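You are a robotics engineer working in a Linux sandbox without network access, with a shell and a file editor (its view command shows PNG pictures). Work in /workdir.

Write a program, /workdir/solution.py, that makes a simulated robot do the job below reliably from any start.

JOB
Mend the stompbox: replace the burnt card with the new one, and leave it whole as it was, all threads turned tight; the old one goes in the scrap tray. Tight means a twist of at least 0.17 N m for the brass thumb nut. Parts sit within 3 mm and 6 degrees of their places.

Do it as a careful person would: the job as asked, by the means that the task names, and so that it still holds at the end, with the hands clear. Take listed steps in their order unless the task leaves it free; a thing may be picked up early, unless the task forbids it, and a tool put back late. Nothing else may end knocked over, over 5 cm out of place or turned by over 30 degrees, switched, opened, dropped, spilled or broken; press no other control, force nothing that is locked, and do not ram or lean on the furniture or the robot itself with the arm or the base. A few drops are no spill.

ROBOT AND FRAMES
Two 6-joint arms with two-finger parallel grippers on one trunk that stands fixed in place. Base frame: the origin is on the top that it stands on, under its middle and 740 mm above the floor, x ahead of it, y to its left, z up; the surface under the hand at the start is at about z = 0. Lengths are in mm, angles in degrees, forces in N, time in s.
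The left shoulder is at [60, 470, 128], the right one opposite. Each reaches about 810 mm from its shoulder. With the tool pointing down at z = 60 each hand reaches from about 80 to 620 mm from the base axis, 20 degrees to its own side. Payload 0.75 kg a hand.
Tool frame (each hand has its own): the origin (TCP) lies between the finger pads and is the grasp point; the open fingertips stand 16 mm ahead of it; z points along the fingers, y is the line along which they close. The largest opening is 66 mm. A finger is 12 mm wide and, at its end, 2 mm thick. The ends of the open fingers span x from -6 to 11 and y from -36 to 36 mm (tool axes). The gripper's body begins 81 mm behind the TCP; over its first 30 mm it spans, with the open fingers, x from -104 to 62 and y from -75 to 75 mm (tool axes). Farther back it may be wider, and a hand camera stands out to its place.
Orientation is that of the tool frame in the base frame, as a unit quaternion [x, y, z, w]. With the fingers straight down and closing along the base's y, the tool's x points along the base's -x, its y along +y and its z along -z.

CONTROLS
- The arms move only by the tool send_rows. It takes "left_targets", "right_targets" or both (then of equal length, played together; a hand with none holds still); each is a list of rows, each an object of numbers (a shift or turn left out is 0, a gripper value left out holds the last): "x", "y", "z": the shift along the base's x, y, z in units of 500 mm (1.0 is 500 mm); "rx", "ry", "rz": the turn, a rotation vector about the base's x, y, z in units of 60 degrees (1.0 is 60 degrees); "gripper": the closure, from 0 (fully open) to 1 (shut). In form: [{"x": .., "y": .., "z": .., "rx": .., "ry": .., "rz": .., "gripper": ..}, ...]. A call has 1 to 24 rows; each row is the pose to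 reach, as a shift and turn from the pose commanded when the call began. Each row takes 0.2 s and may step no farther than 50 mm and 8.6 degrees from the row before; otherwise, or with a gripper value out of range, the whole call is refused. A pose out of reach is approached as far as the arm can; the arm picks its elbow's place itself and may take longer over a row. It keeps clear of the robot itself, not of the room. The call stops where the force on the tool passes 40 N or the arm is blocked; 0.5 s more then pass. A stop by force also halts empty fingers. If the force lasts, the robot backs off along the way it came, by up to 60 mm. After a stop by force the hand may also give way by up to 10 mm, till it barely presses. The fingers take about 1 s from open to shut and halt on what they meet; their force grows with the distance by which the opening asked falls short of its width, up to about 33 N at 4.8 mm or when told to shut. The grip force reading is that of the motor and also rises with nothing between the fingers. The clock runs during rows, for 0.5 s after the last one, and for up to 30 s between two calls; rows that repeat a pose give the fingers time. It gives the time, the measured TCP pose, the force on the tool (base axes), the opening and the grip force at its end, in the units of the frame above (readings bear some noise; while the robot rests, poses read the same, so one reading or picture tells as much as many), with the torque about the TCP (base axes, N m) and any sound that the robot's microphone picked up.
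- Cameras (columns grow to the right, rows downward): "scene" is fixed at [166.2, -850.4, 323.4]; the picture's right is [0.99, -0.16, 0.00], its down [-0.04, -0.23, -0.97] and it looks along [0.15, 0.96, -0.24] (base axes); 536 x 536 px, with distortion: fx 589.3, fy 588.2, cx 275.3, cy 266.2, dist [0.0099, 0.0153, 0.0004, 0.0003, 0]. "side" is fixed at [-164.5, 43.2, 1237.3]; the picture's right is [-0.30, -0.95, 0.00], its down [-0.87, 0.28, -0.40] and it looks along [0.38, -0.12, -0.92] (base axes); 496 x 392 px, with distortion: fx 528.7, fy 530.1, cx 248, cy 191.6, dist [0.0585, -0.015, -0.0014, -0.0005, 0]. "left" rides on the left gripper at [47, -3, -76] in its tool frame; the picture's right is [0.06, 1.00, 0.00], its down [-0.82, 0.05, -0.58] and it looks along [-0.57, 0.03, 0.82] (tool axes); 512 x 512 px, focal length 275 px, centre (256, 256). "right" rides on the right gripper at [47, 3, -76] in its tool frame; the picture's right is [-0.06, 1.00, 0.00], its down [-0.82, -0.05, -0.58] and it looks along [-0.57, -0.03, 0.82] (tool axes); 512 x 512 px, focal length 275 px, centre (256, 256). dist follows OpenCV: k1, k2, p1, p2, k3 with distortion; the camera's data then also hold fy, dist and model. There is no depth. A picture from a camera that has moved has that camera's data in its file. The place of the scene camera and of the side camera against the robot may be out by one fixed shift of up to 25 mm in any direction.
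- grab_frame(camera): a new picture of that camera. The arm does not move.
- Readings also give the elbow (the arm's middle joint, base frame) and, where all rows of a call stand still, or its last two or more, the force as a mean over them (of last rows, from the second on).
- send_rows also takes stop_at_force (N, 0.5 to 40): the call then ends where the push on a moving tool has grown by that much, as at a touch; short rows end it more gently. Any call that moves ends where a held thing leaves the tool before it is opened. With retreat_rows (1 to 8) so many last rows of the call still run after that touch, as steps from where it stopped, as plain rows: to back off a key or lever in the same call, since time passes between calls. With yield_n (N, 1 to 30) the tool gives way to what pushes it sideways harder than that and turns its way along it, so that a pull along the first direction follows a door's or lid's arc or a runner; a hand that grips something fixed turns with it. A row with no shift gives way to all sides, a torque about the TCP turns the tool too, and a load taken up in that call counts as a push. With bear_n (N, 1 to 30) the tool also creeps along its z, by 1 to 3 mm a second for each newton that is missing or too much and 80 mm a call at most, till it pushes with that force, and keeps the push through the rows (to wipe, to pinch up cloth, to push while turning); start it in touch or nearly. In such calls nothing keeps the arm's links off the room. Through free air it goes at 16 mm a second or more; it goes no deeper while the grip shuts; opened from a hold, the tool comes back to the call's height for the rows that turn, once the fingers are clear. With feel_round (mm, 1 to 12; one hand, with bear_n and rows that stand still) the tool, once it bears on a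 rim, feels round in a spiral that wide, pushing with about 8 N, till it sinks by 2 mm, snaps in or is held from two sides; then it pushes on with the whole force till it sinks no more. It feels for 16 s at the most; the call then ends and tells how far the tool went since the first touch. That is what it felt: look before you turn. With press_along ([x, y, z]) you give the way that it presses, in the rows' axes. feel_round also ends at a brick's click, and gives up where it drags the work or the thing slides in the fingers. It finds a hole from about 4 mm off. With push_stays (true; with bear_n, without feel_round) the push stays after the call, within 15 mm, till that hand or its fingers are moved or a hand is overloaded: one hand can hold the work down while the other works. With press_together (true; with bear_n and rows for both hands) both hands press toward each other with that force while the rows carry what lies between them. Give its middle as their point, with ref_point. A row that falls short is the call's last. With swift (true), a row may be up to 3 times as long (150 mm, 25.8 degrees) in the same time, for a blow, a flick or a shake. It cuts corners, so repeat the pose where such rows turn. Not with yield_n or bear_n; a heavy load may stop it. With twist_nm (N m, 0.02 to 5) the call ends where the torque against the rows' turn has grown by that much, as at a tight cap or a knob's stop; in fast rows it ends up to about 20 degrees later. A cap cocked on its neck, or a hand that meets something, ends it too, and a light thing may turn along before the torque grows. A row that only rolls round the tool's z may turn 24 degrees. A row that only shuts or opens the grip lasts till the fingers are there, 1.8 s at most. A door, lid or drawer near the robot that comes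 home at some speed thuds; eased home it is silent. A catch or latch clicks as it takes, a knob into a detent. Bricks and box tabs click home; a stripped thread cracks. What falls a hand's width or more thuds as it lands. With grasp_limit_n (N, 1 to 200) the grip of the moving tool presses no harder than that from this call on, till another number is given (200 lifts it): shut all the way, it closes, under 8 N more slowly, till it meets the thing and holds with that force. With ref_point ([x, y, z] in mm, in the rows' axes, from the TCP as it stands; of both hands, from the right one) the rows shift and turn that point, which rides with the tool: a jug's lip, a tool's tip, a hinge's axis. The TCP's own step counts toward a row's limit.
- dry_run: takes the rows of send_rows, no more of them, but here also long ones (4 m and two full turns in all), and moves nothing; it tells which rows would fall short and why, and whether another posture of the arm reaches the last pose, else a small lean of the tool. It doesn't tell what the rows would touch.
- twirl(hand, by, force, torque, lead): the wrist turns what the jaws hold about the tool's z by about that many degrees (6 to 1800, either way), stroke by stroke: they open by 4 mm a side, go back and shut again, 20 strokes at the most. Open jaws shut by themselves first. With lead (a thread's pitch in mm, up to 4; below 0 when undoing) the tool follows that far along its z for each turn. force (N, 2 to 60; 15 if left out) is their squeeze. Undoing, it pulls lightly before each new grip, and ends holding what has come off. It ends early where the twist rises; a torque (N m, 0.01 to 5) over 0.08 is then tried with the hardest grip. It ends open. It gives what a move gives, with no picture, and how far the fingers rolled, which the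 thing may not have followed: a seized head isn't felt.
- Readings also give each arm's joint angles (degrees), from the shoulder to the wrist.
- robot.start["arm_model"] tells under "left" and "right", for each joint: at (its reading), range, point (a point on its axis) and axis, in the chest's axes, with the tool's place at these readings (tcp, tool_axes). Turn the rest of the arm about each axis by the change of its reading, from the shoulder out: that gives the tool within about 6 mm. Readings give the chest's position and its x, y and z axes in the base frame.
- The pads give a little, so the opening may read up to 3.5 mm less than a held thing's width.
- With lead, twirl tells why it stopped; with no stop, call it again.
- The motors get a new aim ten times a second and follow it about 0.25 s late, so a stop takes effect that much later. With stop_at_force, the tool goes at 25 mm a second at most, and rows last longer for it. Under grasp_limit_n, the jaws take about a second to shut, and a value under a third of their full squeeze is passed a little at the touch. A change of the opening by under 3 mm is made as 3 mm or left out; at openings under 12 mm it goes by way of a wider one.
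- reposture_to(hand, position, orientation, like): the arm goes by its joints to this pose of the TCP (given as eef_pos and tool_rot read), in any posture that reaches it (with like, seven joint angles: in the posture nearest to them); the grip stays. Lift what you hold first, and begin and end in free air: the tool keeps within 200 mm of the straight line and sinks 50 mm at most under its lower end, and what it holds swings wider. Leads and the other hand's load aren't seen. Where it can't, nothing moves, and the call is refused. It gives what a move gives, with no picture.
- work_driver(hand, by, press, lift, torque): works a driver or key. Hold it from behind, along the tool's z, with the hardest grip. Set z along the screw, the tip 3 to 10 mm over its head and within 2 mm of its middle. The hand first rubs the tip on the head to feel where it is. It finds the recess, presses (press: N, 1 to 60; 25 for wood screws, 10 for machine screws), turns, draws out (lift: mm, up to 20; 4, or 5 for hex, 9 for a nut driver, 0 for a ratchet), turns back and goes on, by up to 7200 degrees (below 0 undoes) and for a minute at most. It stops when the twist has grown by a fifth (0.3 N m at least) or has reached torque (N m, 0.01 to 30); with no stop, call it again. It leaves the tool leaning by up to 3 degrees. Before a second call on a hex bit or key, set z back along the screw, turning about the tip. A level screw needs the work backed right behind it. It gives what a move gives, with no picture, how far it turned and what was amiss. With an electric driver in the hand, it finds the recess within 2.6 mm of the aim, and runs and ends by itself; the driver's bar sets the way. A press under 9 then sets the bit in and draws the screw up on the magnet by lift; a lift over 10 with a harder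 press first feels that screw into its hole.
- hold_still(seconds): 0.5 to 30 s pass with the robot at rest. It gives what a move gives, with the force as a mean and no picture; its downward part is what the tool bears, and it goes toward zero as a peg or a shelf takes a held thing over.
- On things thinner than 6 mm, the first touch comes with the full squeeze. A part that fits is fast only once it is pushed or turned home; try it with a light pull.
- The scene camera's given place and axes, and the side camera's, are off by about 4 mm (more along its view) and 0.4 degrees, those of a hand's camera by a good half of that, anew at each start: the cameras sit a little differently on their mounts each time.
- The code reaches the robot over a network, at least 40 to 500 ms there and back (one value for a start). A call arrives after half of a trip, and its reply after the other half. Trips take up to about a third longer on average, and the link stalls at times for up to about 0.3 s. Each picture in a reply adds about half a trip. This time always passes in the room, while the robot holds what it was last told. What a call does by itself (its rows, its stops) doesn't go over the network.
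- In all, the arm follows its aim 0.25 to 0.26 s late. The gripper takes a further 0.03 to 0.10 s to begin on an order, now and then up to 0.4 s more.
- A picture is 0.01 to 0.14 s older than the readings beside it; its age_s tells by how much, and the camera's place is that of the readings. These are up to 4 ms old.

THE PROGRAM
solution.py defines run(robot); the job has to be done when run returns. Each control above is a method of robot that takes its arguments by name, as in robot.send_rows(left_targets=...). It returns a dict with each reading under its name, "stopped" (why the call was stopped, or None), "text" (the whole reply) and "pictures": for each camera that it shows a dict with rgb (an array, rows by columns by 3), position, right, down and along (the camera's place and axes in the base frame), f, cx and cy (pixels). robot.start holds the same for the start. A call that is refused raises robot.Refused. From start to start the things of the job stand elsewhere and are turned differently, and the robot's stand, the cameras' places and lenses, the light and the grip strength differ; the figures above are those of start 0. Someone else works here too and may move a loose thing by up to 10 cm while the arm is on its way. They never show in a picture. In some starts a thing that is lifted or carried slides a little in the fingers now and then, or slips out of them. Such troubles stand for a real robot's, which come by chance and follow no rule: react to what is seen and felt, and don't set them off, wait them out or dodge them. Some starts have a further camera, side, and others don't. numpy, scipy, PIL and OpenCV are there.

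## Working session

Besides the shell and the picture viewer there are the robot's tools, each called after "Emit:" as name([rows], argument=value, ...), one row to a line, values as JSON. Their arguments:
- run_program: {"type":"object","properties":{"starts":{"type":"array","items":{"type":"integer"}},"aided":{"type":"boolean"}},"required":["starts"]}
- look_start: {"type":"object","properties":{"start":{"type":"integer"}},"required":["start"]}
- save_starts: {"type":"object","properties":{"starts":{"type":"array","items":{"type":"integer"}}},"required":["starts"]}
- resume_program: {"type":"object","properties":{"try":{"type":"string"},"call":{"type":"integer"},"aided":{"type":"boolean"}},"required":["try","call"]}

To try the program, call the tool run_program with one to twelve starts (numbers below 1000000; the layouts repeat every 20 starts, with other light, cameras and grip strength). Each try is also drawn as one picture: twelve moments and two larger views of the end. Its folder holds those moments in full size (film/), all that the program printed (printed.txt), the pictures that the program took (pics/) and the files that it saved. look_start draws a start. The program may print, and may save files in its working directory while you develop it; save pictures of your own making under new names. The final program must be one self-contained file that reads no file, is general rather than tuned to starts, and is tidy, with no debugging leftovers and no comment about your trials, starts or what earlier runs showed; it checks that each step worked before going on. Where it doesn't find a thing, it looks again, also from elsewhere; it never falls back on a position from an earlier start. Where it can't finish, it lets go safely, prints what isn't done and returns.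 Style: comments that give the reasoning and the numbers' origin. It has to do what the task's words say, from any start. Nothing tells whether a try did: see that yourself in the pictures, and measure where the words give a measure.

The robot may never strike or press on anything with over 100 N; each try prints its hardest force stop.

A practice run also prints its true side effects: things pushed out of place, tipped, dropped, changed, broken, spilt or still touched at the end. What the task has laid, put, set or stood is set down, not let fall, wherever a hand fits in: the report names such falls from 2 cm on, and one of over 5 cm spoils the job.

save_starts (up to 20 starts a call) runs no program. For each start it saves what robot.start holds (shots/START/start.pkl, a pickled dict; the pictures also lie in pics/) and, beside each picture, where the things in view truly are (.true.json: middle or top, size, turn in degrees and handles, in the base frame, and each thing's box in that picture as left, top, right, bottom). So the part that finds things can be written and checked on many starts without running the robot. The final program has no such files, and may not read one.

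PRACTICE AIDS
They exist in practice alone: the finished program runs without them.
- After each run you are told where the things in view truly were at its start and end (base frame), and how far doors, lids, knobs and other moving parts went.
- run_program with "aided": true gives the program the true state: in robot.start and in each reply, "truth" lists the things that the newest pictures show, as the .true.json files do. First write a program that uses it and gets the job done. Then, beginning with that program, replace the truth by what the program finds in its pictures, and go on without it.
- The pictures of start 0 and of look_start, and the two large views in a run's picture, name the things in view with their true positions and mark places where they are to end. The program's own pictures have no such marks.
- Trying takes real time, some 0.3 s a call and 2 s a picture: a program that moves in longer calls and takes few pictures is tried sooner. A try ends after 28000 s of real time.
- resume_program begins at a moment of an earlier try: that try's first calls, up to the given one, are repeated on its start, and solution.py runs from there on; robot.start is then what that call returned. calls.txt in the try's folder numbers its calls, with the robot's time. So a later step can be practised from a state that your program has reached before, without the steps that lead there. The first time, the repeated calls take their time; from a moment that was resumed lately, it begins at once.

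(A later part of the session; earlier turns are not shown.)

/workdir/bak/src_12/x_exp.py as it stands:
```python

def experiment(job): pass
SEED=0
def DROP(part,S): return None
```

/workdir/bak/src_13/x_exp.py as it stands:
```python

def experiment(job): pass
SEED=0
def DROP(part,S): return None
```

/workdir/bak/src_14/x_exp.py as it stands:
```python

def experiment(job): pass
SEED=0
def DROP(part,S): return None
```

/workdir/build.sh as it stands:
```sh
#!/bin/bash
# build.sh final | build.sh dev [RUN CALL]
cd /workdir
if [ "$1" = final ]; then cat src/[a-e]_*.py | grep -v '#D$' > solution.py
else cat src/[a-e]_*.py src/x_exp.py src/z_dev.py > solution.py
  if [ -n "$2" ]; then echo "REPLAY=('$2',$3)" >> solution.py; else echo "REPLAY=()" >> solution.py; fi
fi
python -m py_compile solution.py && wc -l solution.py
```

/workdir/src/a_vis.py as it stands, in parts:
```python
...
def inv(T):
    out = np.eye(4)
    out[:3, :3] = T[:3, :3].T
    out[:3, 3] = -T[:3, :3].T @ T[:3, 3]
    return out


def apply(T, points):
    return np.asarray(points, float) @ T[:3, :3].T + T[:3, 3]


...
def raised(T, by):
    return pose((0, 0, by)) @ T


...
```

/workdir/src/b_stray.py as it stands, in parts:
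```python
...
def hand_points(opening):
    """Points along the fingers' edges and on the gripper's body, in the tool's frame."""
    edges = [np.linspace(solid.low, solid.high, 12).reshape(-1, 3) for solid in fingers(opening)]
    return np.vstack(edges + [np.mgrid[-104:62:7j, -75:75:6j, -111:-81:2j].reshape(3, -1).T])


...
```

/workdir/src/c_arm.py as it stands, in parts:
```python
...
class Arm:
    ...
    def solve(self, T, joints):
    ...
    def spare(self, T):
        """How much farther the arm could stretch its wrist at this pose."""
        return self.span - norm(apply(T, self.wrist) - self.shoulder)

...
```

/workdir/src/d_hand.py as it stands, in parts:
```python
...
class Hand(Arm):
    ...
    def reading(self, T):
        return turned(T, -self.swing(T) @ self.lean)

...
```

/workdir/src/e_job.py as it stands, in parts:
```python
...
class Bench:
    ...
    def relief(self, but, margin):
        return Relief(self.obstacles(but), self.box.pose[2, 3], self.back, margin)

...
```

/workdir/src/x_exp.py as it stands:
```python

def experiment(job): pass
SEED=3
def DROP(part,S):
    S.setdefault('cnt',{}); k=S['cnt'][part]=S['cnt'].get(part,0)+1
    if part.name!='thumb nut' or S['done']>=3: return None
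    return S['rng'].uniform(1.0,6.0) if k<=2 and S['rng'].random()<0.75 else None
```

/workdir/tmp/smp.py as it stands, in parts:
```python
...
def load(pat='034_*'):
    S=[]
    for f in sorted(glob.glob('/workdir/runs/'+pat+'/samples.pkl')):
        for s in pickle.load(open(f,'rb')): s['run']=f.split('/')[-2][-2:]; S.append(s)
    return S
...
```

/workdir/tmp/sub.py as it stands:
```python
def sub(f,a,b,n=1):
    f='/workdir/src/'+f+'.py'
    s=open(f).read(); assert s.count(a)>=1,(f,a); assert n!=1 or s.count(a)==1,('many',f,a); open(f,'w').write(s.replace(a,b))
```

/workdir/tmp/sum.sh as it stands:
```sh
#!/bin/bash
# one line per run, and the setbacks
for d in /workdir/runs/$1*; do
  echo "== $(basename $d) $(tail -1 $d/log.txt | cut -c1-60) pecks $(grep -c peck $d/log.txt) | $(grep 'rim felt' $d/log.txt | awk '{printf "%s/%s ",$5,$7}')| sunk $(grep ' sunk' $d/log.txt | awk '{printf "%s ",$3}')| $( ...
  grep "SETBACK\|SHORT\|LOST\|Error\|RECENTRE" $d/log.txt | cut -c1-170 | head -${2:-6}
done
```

```bash
cd /workdir && python - <<'EOF'
import pickle,numpy as np
np.set_printoptions(suppress=True,linewidth=200,precision=1)
C=pickle.load(open('runs/059_start61/calls.pkl','rb'))
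print(C[0][2]['arm_model']['left']['range'])
for k in list(range(559,603)):
    n,a,r=C[k]
    if 'left_joint angles' in r: print(k,n,len(a.get('left_targets',[])),np.array(r['left_joint angles']),np.array(r['left_eef_pos']))
import glob
print()
for f in sorted(glob.glob('runs/0[4-5]*/log.txt')):
    L=[l for l in open(f) if 'out of reach' in l]
    if L: print(f,len(L),L[0][:170].strip())
EOF
sed -n '/^64[0-9] /p' runs/059_start60/log.txt | cut -c1-200
```

```text
[[-175.0, 175.0], [-104.0, 70.0], [0.0, 0.0], [2.0, 178.0], [-175.0, 175.0], [-105.0, 126.0], [-175.0, 175.0]]
559 send_rows 1 [ 75.7  15.8   0.  124.5 -75.8  28.5  95.2] [254.2  80.2  20.3]
560 send_rows 8 [ 75.8  12.7   0.  123.8 -69.8  29.7  88.3] [254.6  80.4  40.9]
562 send_rows 5 [ 75.8  11.3   0.  123.2 -66.7  30.5  84.8] [254.8  79.9  51.5]
563 send_rows 24 [ 72.5  43.    0.   66.2 -19.2 102.6  -4.3] [250.3  79.4  48.5]
564 send_rows 4 [ 71.9  45.    0.   63.2 -18.  106.   -7.1] [250.4  79.3  48. ]
565 send_rows 4 [ 71.8  45.5   0.   63.8 -17.8 104.6  -6.8] [250.6  79.1  39.7]
566 send_rows 4 [ 71.8  45.1   0.   62.5 -17.9 106.1  -7.1] [251.   77.8  49.8]
567 send_rows 5 [ 70.5  47.1   0.   56.4 -15.7 114.  -12.9] [251.   79.1  66.9]
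568 send_rows 6 [ 68.4  53.    0.   47.6 -11.6 122.5 -19.4] [251.6  78.6  63.4]
569 send_rows 6 [ 68.4  54.6   0.   49.5 -11.5 119.5 -19. ] [251.9  80.   39.4]
571 send_rows 5 [ 68.3  55.    0.   50.3 -11.2 118.  -18.3] [251.8  79.8  29.8]
572 send_rows 4 [ 68.3  55.    0.   50.9 -11.3 117.4 -18.3] [251.9  81.   26.9]
573 send_rows 4 [ 68.3  55.1   0.   50.6 -11.5 117.3 -18.2] [253.1  80.2  26.7]
574 send_rows 4 [ 68.3  55.7   0.   50.6 -11.2 117.1 -18.1] [252.3  80.2  21.7]
575 send_rows 4 [ 68.3  55.7   0.   50.6 -11.2 117.1 -18.1] [252.4  80.1  21.8]
576 send_rows 4 [ 68.3  55.7   0.   50.8 -11.3 116.5 -18. ] [252.9  79.9  19.8]
577 send_rows 4 [ 68.3  55.7   0.   50.8 -11.3 116.5 -18. ] [252.9  79.9  19.8]
578 send_rows 4 [ 68.3  55.7   0.   50.8 -11.3 116.4 -18. ] [253.   79.7  19.6]
579 send_rows 4 [ 68.3  55.7   0.   50.8 -11.3 116.5 -18.2] [253.1  79.7  19.6]
580 send_rows 1 [ 68.3  55.7   0.   50.7 -11.4 116.5 -18.1] [253.3  79.9  19.8]
581 send_rows 7 [ 68.6  60.9   0.   36.7 -12.1 125.4 -19.4] [257.1  61.2  40.1]
582 reposture_to 0 [ 68.6  61.    0.   36.8 -12.2 125.1 -19.5] [257.6  61.   37.5]
583 send_rows 4 [ 68.6  61.    0.   37.2 -12.2 124.6 -19.5] [258.   61.1  35.8]
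584 send_rows 1 [ 68.6  61.    0.   37.2 -12.1 124.5 -19.3] [258.   60.8  35.3]
585 send_rows 8 [ 68.6  57.9   0.   38.2 -12.3 125.5 -19.5] [257.3  61.8  59.5]
586 reposture_to 0 [ 68.6  57.7   0.   38.5 -12.4 125.3 -19.5] [257.7  62.   59.6]
587 send_rows 4 [ 68.6  57.7   0.   38.4 -12.4 125.3 -19.5] [257.8  62.   59.7]
588 send_rows 1 [ 68.6  57.7   0.   38.4 -12.4 125.2 -19.5] [258.   61.9  59.6]
589 send_rows 6 [ 68.6  57.1   0.   38.7 -12.5 125.2 -19.5] [258.  62.  64.]
590 reposture_to 0 [ 68.6  57.    0.   38.8 -12.6 125.  -19.5] [258.5  61.7  63.7]
591 send_rows 4 [ 68.6  57.    0.   38.8 -12.6 125.  -19.5] [258.5  61.6  63.7]
592 send_rows 1 [ 68.6  57.    0.   38.7 -12.6 125.  -19.6] [258.6  61.6  63.8]
593 send_rows 6 [ 68.6  55.9   0.   38.7 -12.9 125.8 -19.9] [258.5  62.7  74.4]
594 reposture_to 0 [ 68.6  55.9   0.   38.8 -12.9 125.4 -19.9] [259.3  62.2  73.5]
595 send_rows 4 [ 68.6  55.9   0.   38.8 -12.9 125.4 -19.9] [259.4  62.3  73.4]
596 send_rows 1 [ 68.5  55.9   0.   38.8 -12.9 125.4 -19.9] [259.5  62.3  73.4]
597 send_rows 5 [ 68.6  55.1   0.   39.2 -13.  125.5 -19.9] [259.   62.8  78.7]
598 reposture_to 0 [ 68.5  55.1   0.   39.3 -13.  125.3 -19.9] [259.3  62.7  78.7]
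599 send_rows 4 [ 68.5  55.1   0.   39.3 -13.  125.3 -19.9] [259.5  62.7  78.7]
600 send_rows 1 [ 68.5  55.    0.   39.3 -13.  125.3 -19.9] [259.5  62.7  78.8]
601 send_rows 5 [ 68.6  53.5   0.   39.6 -13.1 125.5 -19.9] [259.3  63.   90. ]
602 reposture_to 0 [ 68.5  53.5   0.   39.7 -13.1 125.4 -19.9] [259.5  63.1  89.7]

runs/045_start102/log.txt 1 407 SHORT None {'left hand out of reach, approached as far as the arm can': "row 1 (row 1: the arm would meet the robot's body; short by 5.0 mm and 0.0 degrees)"}
runs/059_start60/log.txt 1 645 SHORT None {'right hand out of reach, approached as far as the arm can': "row 3 (row 3: the arm would meet the robot's body; short by 11.0 mm and 0.0 degrees)"}
runs/059_start61/log.txt 6 581 SHORT None {'left hand out of reach, approached as far as the arm can': 'row 4 (row 4: joint 5 at its end (1 is at the shoulder); short by 6.0 mm and 0.0 degrees)'}
640    lower [-0.2  0.6  1.7] behind 4.7
641    lower [-0.2   0.6   3.97] behind 4.7
642    lower [-0.2   0.6   6.33] behind 4.7
645 SHORT None {'right hand out of reach, approached as far as the arm can': "row 3 (row 3: the arm would meet the robot's body; short by 11.0 mm and 0.0 degrees)"}
646 settled  [ 158.5 -157.9   29.2] f [-0.3, -4.4, 0.4] tq -0.05 w 39.5 0.1 q6 -26.4 lag -0.08  
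647 SETBACK the right hand met something on its way
```

```bash
cd /workdir && PYTHONPATH=tmp python - <<'EOF'
from sub import sub
sub('d_hand','''        """The pose, tipped outward about the held part (or the TCP) as far as it takes to reach it."""
''','''        """The pose, tipped outward about the held part (or the TCP) as far as the arm's length and wrist demand."""
''')
sub('d_hand','''            if self.spare(self.reading(T)) >= margin:
                break
''','''            read = self.reading(T)
            if self.spare(read) >= margin and self.solve(read, self.joints)[4] < self.range[4, 1] - 4:
                break
''')
EOF
./build.sh dev 059_start61 580
python - <<'EOF'
import pickle,numpy as np,glob
# how near does joint 5 come to its stop in ordinary runs?
for f in sorted(glob.glob('/workdir/runs/05[56]_*/calls.pkl'))[:24]:
    C=pickle.load(open(f,'rb'))
    print(f.split('/')[-2][4:],[max(r[s+'_joint angles'][5] for n,a,r in C if s+'_joint angles' in r) for s in('left','right')],end=' ')
EOF
```

```text
1973 solution.py
start200 [108.2, 97.0] start201 [96.1, 100.0] start202 [99.2, 98.3] start203 [102.2, 98.6] start204 [98.1, 104.2] start205 [99.6, 96.2] start206 [103.5, 102.9] start207 [95.7, 107.1] start208 [98.1, 103.5] start209 [96.2, 96.6] start210 [96.1, 99.2] start211 [108.0, 111.3] start212 [99.3, 104.0] start213 [105.4, 104.6] start214 [98.0, 103.0] start215 [96.0, 104.2] start216 [107.7, 112.1] start217 [105.3, 115.4] start218 [96.3, 116.6] start219 [98.1, 96.0] start220 [102.1, 96.3] start221 [95.9, 111.0] start222 [95.7, 95.7] start223 [96.0, 103.0] 
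```

Emit:
resume_program(try="runs/059_start61", call=580, aided=true)

```text
start 61: the program ran to its end; ended at 1486 s after 253 calls; force stops 0; side effects: none; picture: runs/060_start61/film.png
truly, at the start (base frame, mm): stompbox middle [396.0, 21.0, 29.0], turned -98.0 degrees; stompbox cover middle [428.0, 16.0, 28.0], turned -98.0 degrees; new card middle [353.0, 229.0, 22.0], turned -91.0 degrees; brass thumb nut middle [436.0, 72.0, 55.0], turned -98.0 degrees; brass thumb nut middle [421.0, -39.0, 55.0], turned -98.0 degrees; scrap tray top [348.0, -203.0, 4.0], turned -80.0 degrees; spares board middle [341.0, 229.0, 8.0], turned -91.0 degrees; scrap tray middle [348.0, -203.0, 13.0], turned -80.0 degrees; stompbox leaflet middle [616.0, 0.0, 133.0], turned -80.0 degrees; red synth plug middle [320.0, 455.0, 7.0], turned -90.0 degrees; red synth plug middle [320.0, 480.0, 7.0], turned -90.0 degrees; red synth lead middle [436.0, 468.0, 2.0]; yellow synth plug middle [320.0, 502.0, 7.0], turned -90.0 degrees; blue synth plug middle [320.0, -456.0, 7.0], turned -90.0 degrees
truly, at the end (base frame, mm): stompbox middle [398.0, 24.0, 29.0], turned -97.0 degrees; stompbox cover middle [430.0, 19.0, 28.0], turned -98.0 degrees; new card middle [431.0, 20.0, 22.0], turned -97.0 degrees; brass thumb nut middle [438.0, 76.0, 55.0], turned 111.0 degrees; brass thumb nut middle [424.0, -36.0, 55.0], turned -74.0 degrees; burnt card middle [353.0, -202.0, 17.0], turned -79.0 degrees; scrap tray top [348.0, -203.0, 4.0], turned -80.0 degrees; spares board middle [341.0, 229.0, 8.0], turned -91.0 degrees; red synth plug middle [320.0, 455.0, 7.0], turned -90.0 degrees; blue synth plug middle [320.0, -456.0, 7.0], turned -90.0 degrees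; red synth plug middle [320.0, 480.0, 7.0], turned -90.0 degrees; scrap tray middle [348.0, -203.0, 13.0], turned -80.0 degrees; blue synth plug middle [320.0, -481.0, 7.0], turned -90.0 degrees; yellow synth plug middle [320.0, 502.0, 7.0], turned -90.0 degrees; yellow synth plug middle [320.0, 526.0, 7.0], turned -90.0 degrees; purple synth plug middle [320.0, 548.0, 7.0], turned -90.0 degrees
Setback: the thumb nut slipped out of the fingers.
Setback: the thumb nut slipped out of the fingers.
Setback: the thumb nut slipped out of the fingers.
Setback: the thumb nut doesn't stand where it was set down.
Setback: the thumb nut doesn't stand where it was set down.
The stompbox is mended.
```

```bash
cd /workdir && PYTHONPATH=tmp python - <<'EOF'
from sub import sub
sub('e_job','''                body = apply(raised(T, relief.floor) @ inv(hand.grip), hand_points(66)[::3])
''','''                # The hand also has to back off by 35 mm.
                body = np.vstack([hand_points(66)[::3] - (0, 0, back) for back in (0, 35)])
                body = apply(raised(T, relief.floor) @ inv(hand.grip), body)
''')
sub('e_mend','''        Eight rounds leave room for a part that lies upside down, which takes three to right.
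        """
        for setbacks in range(8):''','''        A part that lies upside down takes three rounds to right, and may slip again, so there are ten.
        """
        for setbacks in range(10):''')
EOF
cat > src/x_exp.py <<'EOF'

def experiment(job): pass
SEED=5
def DROP(part,S):
    S.setdefault('cnt',{}); k=S['cnt'][part]=S['cnt'].get(part,0)+1
    if S['done']>=3 or k>2: return None
    return S['rng'].uniform(1.0,7.0) if S['rng'].random()<(0.45 if part.name=='thumb nut' else 0.3) else None
EOF
./build.sh dev; cp -r src bak/src_15
```

```text
1975 solution.py
```

Emit:
run_program(starts=[70,71,72,73,74,75,76,77,78,79], aided=true)

```text
start 70: the program ran to its end; ended at 1338 s after 687 calls; force stops 0; side effects: none; picture: runs/061_start70/film.png
truly, at the start (base frame, mm): stompbox middle [217.0, -1.0, 29.0], turned -97.0 degrees; stompbox cover middle [250.0, -5.0, 28.0], turned -97.0 degrees; new card middle [308.0, 236.0, 22.0], turned -102.0 degrees; brass thumb nut middle [257.0, 50.0, 55.0], turned -97.0 degrees; brass thumb nut middle [242.0, -61.0, 55.0], turned -97.0 degrees; scrap tray top [292.0, -204.0, 4.0], turned -74.0 degrees; scrap tray middle [292.0, -204.0, 13.0], turned -74.0 degrees; spares board middle [296.0, 239.0, 8.0], turned -102.0 degrees; stompbox leaflet middle [573.0, 27.0, 133.0], turned -96.0 degrees; red synth lead middle [386.0, 468.0, 2.0]; red synth plug middle [270.0, 455.0, 7.0], turned -90.0 degrees; red synth plug middle [270.0, 480.0, 7.0], turned -90.0 degrees; yellow synth plug middle [270.0, 502.0, 7.0], turned -90.0 degrees; yellow synth lead middle [386.0, 514.0, 2.0]; blue synth plug middle [270.0, -456.0, 7.0], turned -90.0 degrees; blue synth lead middle [386.0, -468.0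, 2.0]
truly, at the end (base frame, mm): stompbox middle [212.0, 2.0, 29.0], turned -97.0 degrees; stompbox cover middle [245.0, -1.0, 28.0], turned -97.0 degrees; new card middle [245.0, -2.0, 22.0], turned -97.0 degrees; brass thumb nut middle [252.0, 54.0, 55.0], turned -99.0 degrees; brass thumb nut middle [238.0, -57.0, 55.0], turned 113.0 degrees; burnt card middle [289.0, -205.0, 17.0], turned -73.0 degrees; scrap tray top [292.0, -204.0, 4.0], turned -74.0 degrees; spares board middle [296.0, 239.0, 8.0], turned -102.0 degrees; blue synth plug middle [270.0, -456.0, 7.0], turned -90.0 degrees; red synth plug middle [270.0, 455.0, 7.0], turned -90.0 degrees; scrap tray middle [292.0, -204.0, 13.0], turned -74.0 degrees; blue synth plug middle [270.0, -481.0, 7.0], turned -90.0 degrees; red synth plug middle [270.0, 480.0, 7.0], turned -90.0 degrees; green synth plug middle [270.0, -502.0, 7.0], turned -90.0 degrees; yellow synth plug middle [270.0, 502.0, 7.0], turned -90.0 degrees; green synth plug middle [270.0, -527.0, 7.0], turned -90.0 degrees
Setback: the thumb nut slipped out of the fingers.
Setback: the thumb nut slipped out of the fingers.
Setback: the thumb nut doesn't stand where it was set down.
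Setback: the thumb nut slipped out of the fingers.
The stompbox is mended.

start 71: the program ran to its end; ended at 1158 s after 649 calls; force stops 0; side effects: none; picture: runs/061_start71/film.png
truly, at the start (base frame, mm): stompbox middle [340.0, -27.0, 29.0], turned -66.0 degrees; stompbox cover middle [370.0, -14.0, 28.0], turned -66.0 degrees; new card middle [305.0, 166.0, 22.0], turned -115.0 degrees; brass thumb nut middle [347.0, 37.0, 55.0], turned -66.0 degrees; brass thumb nut middle [393.0, -65.0, 55.0], turned -66.0 degrees; scrap tray top [312.0, -237.0, 4.0], turned -96.0 degrees; spares board middle [294.0, 171.0, 8.0], turned -115.0 degrees; scrap tray middle [312.0, -237.0, 13.0], turned -96.0 degrees; stompbox leaflet middle [590.0, -42.0, 133.0], turned -84.0 degrees; red synth lead middle [386.0, 418.0, 2.0]; yellow synth lead middle [386.0, 464.0, 2.0]; purple synth lead middle [386.0, 510.0, 2.0]; blue synth plug middle [270.0, -506.0, 7.0], turned -90.0 degrees; blue synth lead middle [386.0, -518.0, 2.0]
truly, at the end (base frame, mm): stompbox middle [333.0, -34.0, 29.0], turned -64.0 degrees; stompbox cover middle [363.0, -21.0, 28.0], turned -64.0 degrees; new card middle [363.0, -19.0, 22.0], turned -65.0 degrees; brass thumb nut middle [339.0, 31.0, 55.0], turned 137.0 degrees; brass thumb nut middle [387.0, -70.0, 55.0], turned 132.0 degrees; burnt card middle [313.0, -237.0, 17.0], turned -94.0 degrees; scrap tray top [312.0, -237.0, 4.0], turned -96.0 degrees; scrap tray middle [312.0, -237.0, 13.0], turned -96.0 degrees; spares board middle [294.0, 171.0, 8.0], turned -115.0 degrees; blue synth plug middle [270.0, -506.0, 7.0], turned -90.0 degrees; blue synth plug middle [270.0, -531.0, 7.0], turned -90.0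 degrees; green synth plug middle [270.0, -552.0, 7.0], turned -90.0 degrees; green synth plug middle [270.0, -577.0, 7.0], turned -90.0 degrees; blue synth lead middle [386.0, -518.0, 2.0]; white synth plug middle [270.0, -598.0, 7.0], turned -90.0 degrees; green synth lead middle [386.0, -564.0, 2.0]
Setback: the thumb nut slipped out of the fingers.
Setback: the cover slipped out of the fingers.
Setback: the cover slipped out of the fingers.
The stompbox is mended.

start 72: the program ran to its end; ended at 1585 s after 858 calls; force stops 0; side effects: none; picture: runs/061_start72/film.png
truly, at the start (base frame, mm): stompbox middle [391.0, -18.0, 29.0], turned -97.0 degrees; stompbox cover middle [423.0, -22.0, 28.0], turned -97.0 degrees; new card middle [362.0, 165.0, 22.0], turned -96.0 degrees; brass thumb nut middle [430.0, 34.0, 55.0], turned -97.0 degrees; brass thumb nut middle [417.0, -77.0, 55.0], turned -97.0 degrees; scrap tray top [361.0, -231.0, 4.0], turned -107.0 degrees; spares board middle [350.0, 166.0, 8.0], turned -96.0 degrees; scrap tray middle [361.0, -231.0, 13.0], turned -107.0 degrees; stompbox leaflet middle [614.0, -67.0, 133.0], turned -93.0 degrees; red synth plug middle [320.0, 405.0, 7.0], turned -90.0 degrees; red synth plug middle [320.0, 430.0, 7.0], turned -90.0 degrees; red synth lead middle [436.0, 418.0, 2.0]; yellow synth plug middle [320.0, 452.0, 7.0], turned -90.0 degrees; yellow synth plug middle [320.0, 476.0, 7.0], turned -90.0 degrees; yellow synth lead middle [436.0, 464.0, 2.0]
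truly, at the end (base frame, mm): stompbox middle [387.0, -15.0, 29.0], turned -96.0 degrees; stompbox cover middle [420.0, -18.0, 28.0], turned -96.0 degrees; new card middle [420.0, -19.0, 22.0], turned -97.0 degrees; brass thumb nut middle [426.0, 37.0, 55.0], turned -157.0 degrees; brass thumb nut middle [414.0, -74.0, 55.0], turned 121.0 degrees; burnt card middle [360.0, -227.0, 17.0], turned -106.0 degrees; scrap tray top [362.0, -231.0, 4.0], turned -107.0 degrees; red synth plug middle [320.0, 405.0, 7.0], turned -90.0 degrees; red synth plug middle [320.0, 430.0, 7.0], turned -90.0 degrees; yellow synth plug middle [320.0, 452.0, 7.0], turned -90.0 degrees; yellow synth plug middle [320.0, 476.0, 7.0], turned -90.0 degrees; scrap tray middle [362.0, -231.0, 13.0], turned -107.0 degrees; purple synth plug middle [320.0, 498.0, 7.0], turned -90.0 degrees; blue synth plug middle [320.0, -506.0, 7.0], turned -90.0 degrees; purple synth plug middle [320.0, 522.0, 7.0], turned -90.0 degrees; spares board middle [349.0, 166.0, 8.0], turned -97.0 degrees
Setback: the thumb nut slipped out of the fingers.
Setback: the new card slipped out of the fingers.
The stompbox is mended.

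start 73: the program ran to its end; ended at 1428 s after 865 calls; force stops 0; side effects: none; picture: runs/061_start73/film.png
truly, at the start (base frame, mm): stompbox middle [359.0, 25.0, 29.0], turned -61.0 degrees; stompbox cover middle [388.0, 41.0, 28.0], turned -61.0 degrees; new card middle [306.0, 229.0, 22.0], turned -81.0 degrees; brass thumb nut middle [361.0, 90.0, 55.0], turned -61.0 degrees; brass thumb nut middle [415.0, -9.0, 55.0], turned -61.0 degrees; scrap tray top [313.0, -226.0, 4.0], turned -81.0 degrees; scrap tray middle [313.0, -226.0, 13.0], turned -81.0 degrees; spares board middle [294.0, 227.0, 8.0], turned -81.0 degrees; stompbox leaflet middle [590.0, -29.0, 133.0], turned -96.0 degrees; red synth plug middle [270.0, 455.0, 7.0], turned -90.0 degrees; red synth lead middle [386.0, 468.0, 2.0]; blue synth lead middle [386.0, -468.0, 2.0]; red synth plug middle [270.0, 480.0, 7.0], turned -90.0 degrees
truly, at the end (base frame, mm): stompbox middle [351.0, 20.0, 29.0], turned -62.0 degrees; stompbox cover middle [380.0, 34.0, 28.0], turned -63.0 degrees; new card middle [380.0, 35.0, 22.0], turned -63.0 degrees; brass thumb nut middle [354.0, 85.0, 55.0], turned 133.0 degrees; brass thumb nut middle [406.0, -14.0, 55.0], turned 11.0 degrees; burnt card middle [309.0, -233.0, 17.0], turned -82.0 degrees; scrap tray top [313.0, -227.0, 4.0], turned -81.0 degrees; blue synth plug middle [270.0, -456.0, 7.0], turned -90.0 degrees; red synth plug middle [270.0, 455.0, 7.0], turned -90.0 degrees; spares board middle [294.0, 227.0, 8.0], turned -81.0 degrees; scrap tray middle [313.0, -227.0, 13.0], turned -81.0 degrees; red synth plug middle [270.0, 480.0, 7.0], turned -90.0 degrees; blue synth plug middle [270.0, -481.0,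 7.0], turned -90.0 degrees; yellow synth plug middle [270.0, 502.0, 7.0], turned -90.0 degrees; green synth plug middle [270.0, -502.0, 7.0], turned -90.0 degrees; yellow synth plug middle [270.0, 526.0, 7.0], turned -90.0 degrees
Setback: the thumb nut slipped out of the fingers.
Setback: the thumb nut doesn't stand where it was set down.
Setback: the cover slipped out of the fingers.
Setback: the thumb nut isn't between the fingers.
The stompbox is mended.

start 74: the program ran to its end; ended at 1273 s after 684 calls; force stops 0; side effects: none; picture: runs/061_start74/film.png
truly, at the start (base frame, mm): stompbox middle [229.0, 8.0, 29.0], turned -158.0 degrees; stompbox cover middle [241.0, -23.0, 28.0], turned -158.0 degrees; new card middle [303.0, 211.0, 22.0], turned -83.0 degrees; brass thumb nut middle [293.0, -2.0, 55.0], turned -158.0 degrees; brass thumb nut middle [189.0, -44.0, 55.0], turned -158.0 degrees; scrap tray top [306.0, -233.0, 4.0], turned -102.0 degrees; scrap tray middle [306.0, -233.0, 13.0], turned -102.0 degrees; spares board middle [291.0, 209.0, 8.0], turned -83.0 degrees; stompbox leaflet middle [575.0, -10.0, 133.0], turned -95.0 degrees; blue synth plug middle [270.0, -456.0, 7.0], turned -90.0 degrees; blue synth lead middle [386.0, -468.0, 2.0]; blue synth plug middle [270.0, -481.0, 7.0], turned -90.0 degrees; green synth plug middle [270.0, -502.0, 7.0], turned -90.0 degrees; green synth lead middle [386.0, -514.0, 2.0]; red synth plug middle [270.0, 455.0, 7.0], turned -90.0 degrees; green synth plug middle [270.0, -527.0, 7.0], turned -90.0 degrees
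truly, at the end (base frame, mm): stompbox middle [229.0, 14.0, 29.0], turned -159.0 degrees; stompbox cover middle [242.0, -16.0, 28.0], turned -159.0 degrees; new card middle [241.0, -17.0, 22.0], turned -158.0 degrees; brass thumb nut middle [294.0, 3.0, 55.0], turned -56.0 degrees; brass thumb nut middle [189.0, -37.0, 55.0], turned 79.0 degrees; burnt card middle [305.0, -232.0, 17.0], turned -102.0 degrees; scrap tray top [306.0, -233.0, 4.0], turned -102.0 degrees; blue synth plug middle [270.0, -456.0, 7.0], turned -90.0 degrees; scrap tray middle [306.0, -233.0, 13.0], turned -102.0 degrees; spares board middle [291.0, 209.0, 8.0], turned -83.0 degrees; red synth plug middle [270.0, 455.0, 7.0], turned -90.0 degrees; blue synth plug middle [270.0, -481.0, 7.0], turned -90.0 degrees; red synth plug middle [270.0, 480.0, 7.0], turned -90.0 degrees; green synth plug middle [270.0, -502.0, 7.0], turned -90.0 degrees; yellow synth plug middle [270.0, 502.0, 7.0], turned -90.0 degrees; green synth plug middle [270.0, -527.0, 7.0], turned -90.0 degrees
Setback: the thumb nut slipped out of the fingers.
Setback: the cover slipped out of the fingers.
Setback: the cover slipped out of the fingers.
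Setback: the thumb nut slipped out of the fingers.
The stompbox is mended.

start 75: the program ran to its end; ended at 1556 s after 788 calls; force stops 0; side effects: none; picture: runs/061_start75/film.png
truly, at the start (base frame, mm): stompbox middle [312.0, 25.0, 29.0], turned -122.0 degrees; stompbox cover middle [340.0, 8.0, 28.0], turned -122.0 degrees; new card middle [296.0, 227.0, 22.0], turned -98.0 degrees; brass thumb nut middle [370.0, 56.0, 55.0], turned -122.0 degrees; brass thumb nut middle [311.0, -40.0, 55.0], turned -122.0 degrees; scrap tray top [295.0, -219.0, 4.0], turned -97.0 degrees; scrap tray middle [295.0, -219.0, 13.0], turned -97.0 degrees; spares board middle [284.0, 229.0, 8.0], turned -98.0 degrees; stompbox leaflet middle [563.0, 24.0, 133.0], turned -92.0 degrees; blue synth plug middle [270.0, -456.0, 7.0], turned -90.0 degrees; red synth plug middle [270.0, 455.0, 7.0], turned -90.0 degrees; blue synth lead middle [386.0, -468.0, 2.0]; blue synth plug middle [270.0, -481.0, 7.0], turned -90.0 degrees; red synth lead middle [386.0, 468.0, 2.0]; red synth plug middle [270.0, 480.0, 7.0], turned -90.0 degrees; green synth plug middle [270.0, -502.0, 7.0], turned -90.0 degrees
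truly, at the end (base frame, mm): stompbox middle [309.0, 31.0, 29.0], turned -121.0 degrees; stompbox cover middle [338.0, 13.0, 28.0], turned -121.0 degrees; new card middle [337.0, 14.0, 22.0], turned -120.0 degrees; brass thumb nut middle [366.0, 63.0, 55.0], turned 111.0 degrees; brass thumb nut middle [309.0, -34.0, 55.0], turned 66.0 degrees; burnt card middle [299.0, -217.0, 17.0], turned -95.0 degrees; scrap tray top [295.0, -219.0, 4.0], turned -97.0 degrees; spares board middle [284.0, 229.0, 8.0], turned -98.0 degrees; blue synth plug middle [270.0, -456.0, 7.0], turned -90.0 degrees; scrap tray middle [295.0, -219.0, 13.0], turned -97.0 degrees; red synth plug middle [270.0, 455.0, 7.0], turned -90.0 degrees; blue synth plug middle [270.0, -481.0, 7.0], turned -90.0 degrees; red synth plug middle [270.0, 480.0, 7.0], turned -90.0 degrees; green synth plug middle [270.0, -502.0, 7.0], turned -90.0 degrees; yellow synth plug middle [270.0, 502.0, 7.0], turned -90.0 degrees; green synth plug middle [270.0, -527.0, 7.0], turned -90.0 degrees
Setback: the thumb nut slipped out of the fingers.
Setback: the fingers can't get at the thumb nut.
Setback: the thumb nut isn't between the fingers.
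Setback: the thumb nut isn't where it was seen.
Setback: the thumb nut slipped out of the fingers.
Setback: the thumb nut doesn't stand where it was set down.
Setback: the thumb nut isn't where it was seen.
Setback: the thumb nut slipped out of the fingers.
The stompbox is mended.

start 76: the program ran to its end; ended at 1288 s after 668 calls; force stops 0; side effects: none; picture: runs/061_start76/film.png
truly, at the start (base frame, mm): stompbox middle [186.0, 14.0, 29.0], turned -52.0 degrees; stompbox cover middle [211.0, 35.0, 28.0], turned -52.0 degrees; new card middle [294.0, 211.0, 22.0], turned -88.0 degrees; brass thumb nut middle [177.0, 79.0, 55.0], turned -52.0 degrees; brass thumb nut middle [246.0, -9.0, 55.0], turned -52.0 degrees; scrap tray top [307.0, -187.0, 4.0], turned -70.0 degrees; scrap tray middle [307.0, -187.0, 13.0], turned -70.0 degrees; spares board middle [282.0, 210.0, 8.0], turned -88.0 degrees; stompbox leaflet middle [573.0, 17.0, 133.0], turned -78.0 degrees; red synth plug middle [270.0, 455.0, 7.0], turned -90.0 degrees; blue synth plug middle [270.0, -456.0, 7.0], turned -90.0 degrees; blue synth lead middle [386.0, -468.0, 2.0]; red synth lead middle [386.0, 468.0, 2.0]; red synth plug middle [270.0, 480.0, 7.0], turned -90.0 degrees; yellow synth plug middle [270.0, 502.0, 7.0], turned -90.0 degrees
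truly, at the end (base frame, mm): stompbox middle [187.0, 14.0, 29.0], turned -50.0 degrees; stompbox cover middle [212.0, 34.0, 28.0], turned -50.0 degrees; new card middle [212.0, 36.0, 22.0], turned -50.0 degrees; brass thumb nut middle [176.0, 78.0, 55.0], turned 147.0 degrees; brass thumb nut middle [249.0, -7.0, 55.0], turned -105.0 degrees; burnt card middle [311.0, -182.0, 17.0], turned -72.0 degrees; scrap tray top [308.0, -181.0, 4.0], turned -69.0 degrees; red synth plug middle [270.0, 455.0, 7.0], turned -90.0 degrees; spares board middle [282.0, 210.0, 8.0], turned -88.0 degrees; blue synth plug middle [270.0, -456.0, 7.0], turned -90.0 degrees; red synth plug middle [270.0, 480.0, 7.0], turned -90.0 degrees; blue synth plug middle [270.0, -481.0, 7.0], turned -90.0 degrees; green synth plug middle [270.0, -502.0, 7.0], turned -90.0 degrees; yellow synth plug middle [270.0, 502.0, 7.0], turned -90.0 degrees; scrap tray middle [308.0, -181.0, 13.0], turned -69.0 degrees; green synth plug middle [270.0, -527.0, 7.0], turned -90.0 degrees
Setback: the thumb nut slipped out of the fingers.
Setback: the thumb nut doesn't stand where it was set down.
Setback: the cover slipped out of the fingers.
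The stompbox is mended.

start 77: the program ran to its end; ended at 1351 s after 704 calls; force stops 0; side effects: none; picture: runs/061_start77/film.png
truly, at the start (base frame, mm): stompbox middle [184.0, 3.0, 29.0], turned -38.0 degrees; stompbox cover middle [204.0, 29.0, 28.0], turned -38.0 degrees; new card middle [297.0, 223.0, 22.0], turned -97.0 degrees; brass thumb nut middle [160.0, 64.0, 55.0], turned -38.0 degrees; brass thumb nut middle [248.0, -6.0, 55.0], turned -38.0 degrees; scrap tray top [294.0, -209.0, 4.0], turned -93.0 degrees; scrap tray middle [294.0, -209.0, 13.0], turned -93.0 degrees; spares board middle [286.0, 224.0, 8.0], turned -97.0 degrees; stompbox leaflet middle [561.0, -31.0, 133.0], turned -105.0 degrees; red synth plug middle [270.0, 455.0, 7.0], turned -90.0 degrees; red synth lead middle [386.0, 468.0, 2.0]; red synth plug middle [270.0, 480.0, 7.0], turned -90.0 degrees; yellow synth plug middle [270.0, 502.0, 7.0], turned -90.0 degrees; yellow synth lead middle [386.0, 514.0, 2.0]; blue synth plug middle [270.0, -456.0, 7.0], turned -90.0 degrees; yellow synth plug middle [270.0, 526.0, 7.0], turned -90.0 degrees
truly, at the end (base frame, mm): stompbox middle [181.0, -4.0, 29.0], turned -40.0 degrees; stompbox cover middle [202.0, 21.0, 28.0], turned -40.0 degrees; new card middle [202.0, 22.0, 22.0], turned -40.0 degrees; brass thumb nut middle [159.0, 58.0, 55.0], turned 154.0 degrees; brass thumb nut middle [245.0, -14.0, 55.0], turned 162.0 degrees; burnt card middle [295.0, -210.0, 17.0], turned -90.0 degrees; scrap tray top [294.0, -209.0, 4.0], turned -93.0 degrees; spares board middle [285.0, 224.0, 8.0], turned -97.0 degrees; red synth plug middle [270.0, 455.0, 7.0], turned -90.0 degrees; scrap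 tray middle [294.0, -209.0, 13.0], turned -93.0 degrees; blue synth plug middle [270.0, -456.0, 7.0], turned -90.0 degrees; red synth plug middle [270.0, 480.0, 7.0], turned -90.0 degrees; blue synth plug middle [270.0, -481.0, 7.0], turned -90.0 degrees; yellow synth plug middle [270.0, 502.0, 7.0], turned -90.0 degrees; green synth plug middle [270.0, -502.0, 7.0], turned -90.0 degrees; yellow synth plug middle [270.0, 526.0, 7.0], turned -90.0 degrees
Setback: the thumb nut slipped out of the fingers.
Setback: the thumb nut slipped out of the fingers.
The stompbox is mended.

start 78: the program ran to its end; ended at 1272 s after 681 calls; force stops 0; side effects: none; picture: runs/061_start78/film.png
truly, at the start (base frame, mm): stompbox middle [223.0, -3.0, 29.0], turned -142.0 degrees; stompbox cover middle [243.0, -29.0, 28.0], turned -142.0 degrees; new card middle [306.0, 227.0, 22.0], turned -80.0 degrees; brass thumb nut middle [287.0, 5.0, 55.0], turned -142.0 degrees; brass thumb nut middle [199.0, -63.0, 55.0], turned -142.0 degrees; scrap tray top [313.0, -223.0, 4.0], turned -66.0 degrees; spares board middle [294.0, 225.0, 8.0], turned -80.0 degrees; scrap tray middle [313.0, -223.0, 13.0], turned -66.0 degrees; stompbox leaflet middle [566.0, 28.0, 133.0], turned -89.0 degrees; red synth plug middle [270.0, 455.0, 7.0], turned -90.0 degrees; red synth lead middle [386.0, 468.0, 2.0]; red synth plug middle [270.0, 480.0, 7.0], turned -90.0 degrees; blue synth lead middle [386.0, -468.0, 2.0]; yellow synth plug middle [270.0, 502.0, 7.0], turned -90.0 degrees; yellow synth lead middle [386.0, 514.0, 2.0]; yellow synth plug middle [270.0, 526.0, 7.0], turned -90.0 degrees
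truly, at the end (base frame, mm): stompbox middle [225.0, 6.0, 29.0], turned -144.0 degrees; stompbox cover middle [246.0, -21.0, 28.0], turned -144.0 degrees; new card middle [245.0, -21.0, 22.0], turned -144.0 degrees; brass thumb nut middle [290.0, 12.0, 55.0], turned 64.0 degrees; brass thumb nut middle [199.0, -54.0, 55.0], turned 63.0 degrees; burnt card middle [311.0, -227.0, 17.0], turned -67.0 degrees; scrap tray top [313.0, -223.0, 4.0], turned -66.0 degrees; spares board middle [294.0, 225.0, 8.0], turned -80.0 degrees; red synth plug middle [270.0, 455.0, 7.0], turned -90.0 degrees; scrap tray middle [313.0, -223.0, 13.0], turned -66.0 degrees; blue synth plug middle [270.0, -456.0, 7.0], turned -90.0 degrees; red synth plug middle [270.0, 480.0, 7.0], turned -90.0 degrees; blue synth plug middle [270.0, -481.0, 7.0], turned -90.0 degrees; yellow synth plug middle [270.0, 502.0, 7.0], turned -90.0 degrees; green synth plug middle [270.0, -502.0, 7.0], turned -90.0 degrees; yellow synth plug middle [270.0, 526.0, 7.0], turned -90.0 degrees
Setback: the thumb nut slipped out of the fingers.
Setback: the thumb nut slipped out of the fingers.
Setback: the burnt card slipped out of the fingers.
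The stompbox is mended.

start 79: the program ran to its end; ended at 1473 s after 699 calls; force stops 0; side effects: none; picture: runs/061_start79/film.png
truly, at the start (base frame, mm): stompbox middle [270.0, -26.0, 29.0], turned -105.0 degrees; stompbox cover middle [302.0, -35.0, 28.0], turned -105.0 degrees; new card middle [312.0, 208.0, 22.0], turned -118.0 degrees; brass thumb nut middle [316.0, 19.0, 55.0], turned -105.0 degrees; brass thumb nut middle [287.0, -89.0, 55.0], turned -105.0 degrees; scrap tray top [285.0, -206.0, 4.0], turned -92.0 degrees; scrap tray middle [285.0, -206.0, 13.0], turned -92.0 degrees; spares board middle [302.0, 214.0, 8.0], turned -118.0 degrees; stompbox leaflet middle [565.0, -8.0, 133.0], turned -89.0 degrees; blue synth plug middle [270.0, -456.0, 7.0], turned -90.0 degrees; blue synth lead middle [386.0, -468.0, 2.0]; blue synth plug middle [270.0, -481.0, 7.0], turned -90.0 degrees; green synth plug middle [270.0, -502.0, 7.0], turned -90.0 degrees; green synth lead middle [386.0, -514.0, 2.0]; green synth plug middle [270.0, -527.0, 7.0], turned -90.0 degrees; red synth plug middle [270.0, 455.0, 7.0], turned -90.0 degrees
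truly, at the end (base frame, mm): stompbox middle [269.0, -25.0, 29.0], turned -105.0 degrees; stompbox cover middle [301.0, -33.0, 28.0], turned -105.0 degrees; new card middle [301.0, -33.0, 22.0], turned -104.0 degrees; brass thumb nut middle [315.0, 21.0, 55.0], turned 110.0 degrees; brass thumb nut middle [286.0, -87.0, 55.0], turned -89.0 degrees; burnt card middle [285.0, -207.0, 17.0], turned -87.0 degrees; scrap tray top [285.0, -208.0, 4.0], turned -92.0 degrees; red synth plug middle [270.0, 455.0, 7.0], turned -90.0 degrees; blue synth plug middle [270.0, -456.0, 7.0], turned -90.0 degrees; scrap tray middle [285.0, -208.0, 13.0], turned -92.0 degrees; spares board middle [302.0, 214.0, 8.0], turned -118.0 degrees; red synth plug middle [270.0, 480.0, 7.0], turned -90.0 degrees; blue synth plug middle [270.0, -481.0, 7.0], turned -90.0 degrees; yellow synth plug middle [270.0, 502.0, 7.0], turned -90.0 degrees; green synth plug middle [270.0, -502.0, 7.0], turned -90.0 degrees; green synth plug middle [270.0, -527.0, 7.0], turned -90.0 degrees
Setback: the thumb nut slipped out of the fingers.
Setback: the thumb nut slipped out of the fingers.
Setback: the thumb nut doesn't stand where it was set down.
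Setback: the cover slipped out of the fingers.
Setback: the thumb nut was lost from sight.
The stompbox is mended.
```

```bash
cd /workdir && python tmp/t71.py 059 061 2>&1 | tail -8 | cut -c1-200; bash tmp/sum.sh 061 0 | cut -c1-170; grep -h "hardest\|force" runs/061_start7*/printed.txt | head -3
```

```text
('/061_start72', -60.0, np.float64(0.27133246289225493)) -77.25 0.24
('/061_start77', 34.0, np.float64(0.2835630445681656)) 16.75 0.24
('/061_start75', 38.0, np.float64(0.27241272807885863)) 20.5 0.24
low final ('/061_start72', -60.0, np.float64(0.27133246289225493)) -77.25 0.24
low final ('/061_start73', -40.0, np.float64(0.3114213761163115)) -58.5 0.26
low final ('/059_start69', 16.0, np.float64(0.2930911544043133)) -4.5 0.28
low final ('/061_start79', 16.0, np.float64(0.2696116058577633)) -2.0 0.25
low final ('/059_start68', 18.0, np.float64(0.28066032174104166)) 0.5 0.24
== 061_start70 687 ===== end cpu 75 t=1338 pecks 5 | 7.1/7 0.1/12 10.3/10 9.8/10 | sunk 6.8 11.9 4.4 4.0 | The stompbox is mended.
== 061_start71 649 ===== end cpu 76 t=1158 pecks 3 | 6.7/7 0.1/12 10.7/10 10.6/10 | sunk 5.8 11.9 4.1 4.3 | The stompbox is mended.
== 061_start72 858 ===== end cpu 60 t=1585 pecks 6 | 6.3/7 13.0/12 10.8/10 9.4/10 | sunk 6.3 13.0 4.2 4.1 | The stompbox is mended.
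== 061_start73 865 ===== end cpu 91 t=1428 pecks 5 | 5.3/7 0.0/12 9.8/10 13.5/10 10.6/10 | sunk 5.2 12.0 4.2 2.9 4.1 | The stompbox is mended.
== 061_start74 684 ===== end cpu 93 t=1273 pecks 11 | 6.9/7 -0.1/12 10.9/10 11.6/10 | sunk 6.6 12.1 4.3 3.0 | The stompbox is mended.
== 061_start75 788 ===== end cpu 122 t=1556 pecks 8 | 7.0/7 0.1/12 11.2/10 13.8/10 | sunk 6.5 11.9 4.1 4.6 | The stompbox is mended.
== 061_start76 668 ===== end cpu 72 t=1288 pecks 4 | 6.7/7 12.6/12 12.5/10 10.0/10 | sunk 6.6 12.8 3.7 4.1 | The stompbox is mended.
== 061_start77 704 ===== end cpu 51 t=1351 pecks 26 | 6.2/7 11.1/12 12.0/10 10.7/10 | sunk 6.1 11.1 4.0 4.4 | The stompbox is mended.
== 061_start78 681 ===== end cpu 71 t=1272 pecks 3 | 7.3/7 0.1/12 10.7/10 11.7/10 | sunk 7.0 11.9 4.4 4.1 | The stompbox is mended.
== 061_start79 699 ===== end cpu 89 t=1473 pecks 4 | -0.1/7 13.4/12 10.0/10 10.1/10 | sunk 7.1 13.0 3.9 4.5 | The stompbox is mended.
```

```bash
cd /workdir && cat tmp/t71.py; grep -h "^[0-9]* tight\|=====" runs/061_start72/log.txt | cut -c1-200; grep "peck\|rim felt" runs/061_start77/log.txt | cut -c1-110 | head -34
```

```text
import pickle,sys,glob,re,numpy as np
from scipy.spatial.transform import Rotation as R
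np.set_printoptions(linewidth=200,precision=3,suppress=True)
rows=[];ends=[]
for d in sorted(sum([glob.glob('/workdir/runs/'+p+'*') for p in sys.argv[1:]],[])):
    c=pickle.load(open(d+'/calls.pkl','rb')); L=open(d+'/log.txt').read().split('\n')
    k0=None
    for l in L:
        m=re.match(r'(\d+) sunk .* off axis',l)
        if m: k0=int(m[1])
        m=re.match(r'(\d+) tight \[([^\]]*)\] (\d+) \[([^\]]*)\]',l)
        if not m: continue
        k=int(m[1]); n=int(m[3]); s='left' if 'left_targets' in c[k][1] else 'right'
        fr=np.mean(np.array(m[2].split(),float)[1:]); p=np.array(c[k][2][s+'_eef_pos'])
        def rel(j):
            T=c[j][2]['truth']; b=[t for t in T if t['name']=='stompbox'][0]; u=min([t for t in T if t['name']=='brass thumb nut'],key=lambda t:np.linalg.norm(np.array(t['centre'])-p))
            return u['yaw']-b['yaw']
        def tw(j):
            r=c[j][2]; return -R.from_quat(r[s+'_tool_rot']).as_matrix()[:,2]@r[s+'_torque']-fr
        try: r0=rel(k0); A=np.array([((r0-rel(j)+180)%360-180,tw(j)) for j in range(k-min(n,22)+1,k+1)]); fin=(r0-rel(k+1)+180)%360-180
        except Exception as e: print('skip',d[-12:]); continue
        rows.append(A); ends.append((d[-12:],fin,A[-3:,1].mean()))
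    del c
# align each nut by its own onset
from scipy.optimize import minimize_scalar
k,drag=0.014,0.04
for it in range(4):
    on=[]
    for A in rows:
        g=np.arange(A[-1,0]-45,A[-1,0],0.25); e=[np.sum((A[:,1]-drag-k*np.maximum(A[:,0]-x,0))**2) for x in g]; on.append(g[np.argmin(e)])
    X=np.concatenate([np.maximum(A[:,0]-o,0) for A,o in zip(rows,on)]); Y=np.concatenate([A[:,1] for A in rows])
    k,drag=np.polyfit(X,Y,1)
on=np.array(on); fin=np.array([e[1] for e in ends])
print('n',len(rows),'k %.4f drag %.3f res %.3f'%(k,drag,np.std(Y-drag-k*X)))
print('onset after set-on: pct',np.percentile(on,[0,5,25,50,75,95,100]))
print('final turn after set-on',np.percentile(fin,[0,5,25,50,75,95,100]))
t=k*(fin-on); print('seat twist w/o drag',np.percentile(t,[0,5,25,50,75,95,100]))
for i in np.argsort(t)[:5]: print(ends[i],on[i],'%.2f'%t[i])
for i in np.argsort(fin)[:5]: print('low final',ends[i],on[i],'%.2f'%t[i])
9 ===== find the box, the new card and the tray t=21
77 ===== take off the first nut t=171
177 ===== take off the second nut t=388
228 ===== take off the cover t=472
281 ===== put the burnt card in the tray t=561
400 ===== plug in the new card t=790
483 ===== put the cover back t=924
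727 tight [0.11 0.07 0.09 0.09 0.08 0.09 0.12 0.08 0.09] 44 [0.13 0.12 0.2  0.19 0.23 0.24 0.19 0.28 0.27 0.26]
727 tight  [419.2  41.8  72.3] f [-10.9, 11.6, 0.0] tq -0.35 w 23.3 33.0 q6 -8.8 lag -0.29  stompbox 384,-14,29/-96/0 brass thu 422,39,55/-156/0 brass thu 263,-81,9/154/0
728 ===== tighten the first nut t=1333
853 tight [0.13 0.1  0.12 0.11 0.14 0.14 0.13 0.1  0.12] 35 [0.07 0.06 0.09 0.08 0.15 0.14 0.19 0.3  0.31 0.24]
853 tight  [413.  -73.1  70.9] f [-6.2, -7.6, -0.2] tq -0.36 w 24.0 32.8 q6 -18.5 lag 0.82  stompbox 387,-15,29/-96/0 brass thu 426,37,55/-157/0 brass thu 414,-74,55/121/0
854 ===== tighten the second nut t=1576
857 ===== see that the burnt card is still in the tray t=1582
858 ===== end cpu 60 t=1585
257    rim felt at 6.2 of 7 [ 0.72 -1.24  6.24 -0.18 -0.35 -0.1 ]
260    peck [0. 0.] [ 1.22 -1.24  6.54 -0.17 -0.35 -0.1 ]
263    peck [0. 0.] [ 0.77 -0.82  6.34 -0.18 -0.35 -0.13]
266    peck [-0.2  0.2] [ 0.13 -0.51  6.34 -0.29 -0.39  0.01]
270    peck [-0.2  0.6] [-0.02  1.11  6.85 -0.21 -0.24  0.01]
276    peck [-0.8  0. ] [-1.44  1.54  6.65  0.01 -0.17  0.02]
280    peck [-0.8  0. ] [ 0.86 -0.22  6.34 -0.25 -0.49  0.01]
283    peck [-0.8  0. ] [-1.34  0.56  6.65 -0.1  -0.2  -0.13]
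286    peck [-0.8 -0.4] [-1.42  0.33  6.35 -0.11 -0.21  0.13]
291    peck [-0.8 -0.6] [-0.35 -0.73  6.55 -0.11 -0.21  0.02]
296    peck [0.6 0.6] [-0.08 -0.95  6.35 -0.21 -0.25 -0.1 ]
299    peck [0.6 0.6] [ 0.24 -0.61  6.46 -0.14 -0.09 -0.13]
302    peck [0.6 0.6] [-0.52  0.91  6.55 -0.02 -0.05 -0.23]
306    peck [1.  0.8] [ 0.66  0.98  6.86 -0.13 -0.08 -0.12]
312    peck [-1.4 -1. ] [ 0.22  0.22  1.74  0.11 -0.13  0.14]
351    rim felt at 11.1 of 12 [ 2.28 -2.46 11.07 -0.47 -0.72 -0.28]
354    peck [0. 0.] [ 0.75 -0.14  6.51  0.07 -0.17  0.11]
427    rim felt at 12.0 of 10 [ 3.86  2.72 12.01 -0.3  -0.26 -0.19]
433    peck [0. 0.] [ 1.55  0.22 10.09 -0.25 -0.35  0.17]
439    peck [0. 0.] [ 0.04 -0.05  6.1  -0.1  -0.05  0.18]
585    rim felt at 10.7 of 10 [-6.01 -0.48 10.67  0.64  0.36 -0.08]
588    peck [0. 0.] [ 0.38  0.7   9.8   0.33 -0.04 -0.09]
591    peck [-0.2 -0.4] [-0.65  1.67  9.5   0.64  0.08 -0.08]
594    peck [-0.2 -0.4] [-0.73  0.44  9.7   0.58  0.23 -0.08]
598    peck [ 0.2 -0.6] [-0.4   0.3   9.9   0.64  0.08 -0.08]
604    peck [ 0.2 -0.6] [-0.15 -1.5   9.9   0.43  0.18 -0.08]
608    peck [ 0.6 -0.4] [-0.15 -1.39  9.9   0.33  0.22  0.02]
612    peck [ 0.6 -0.4] [ 1.07 -0.9   9.8   0.38  0.06  0.02]
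616    peck [ 0.4 -0.2] [ 0.67 -0.25 10.    0.53  0.12  0.02]
621    peck [-1.  -0.6] [-0.64  0.8   5.7   0.38  0.07  0.02]
```

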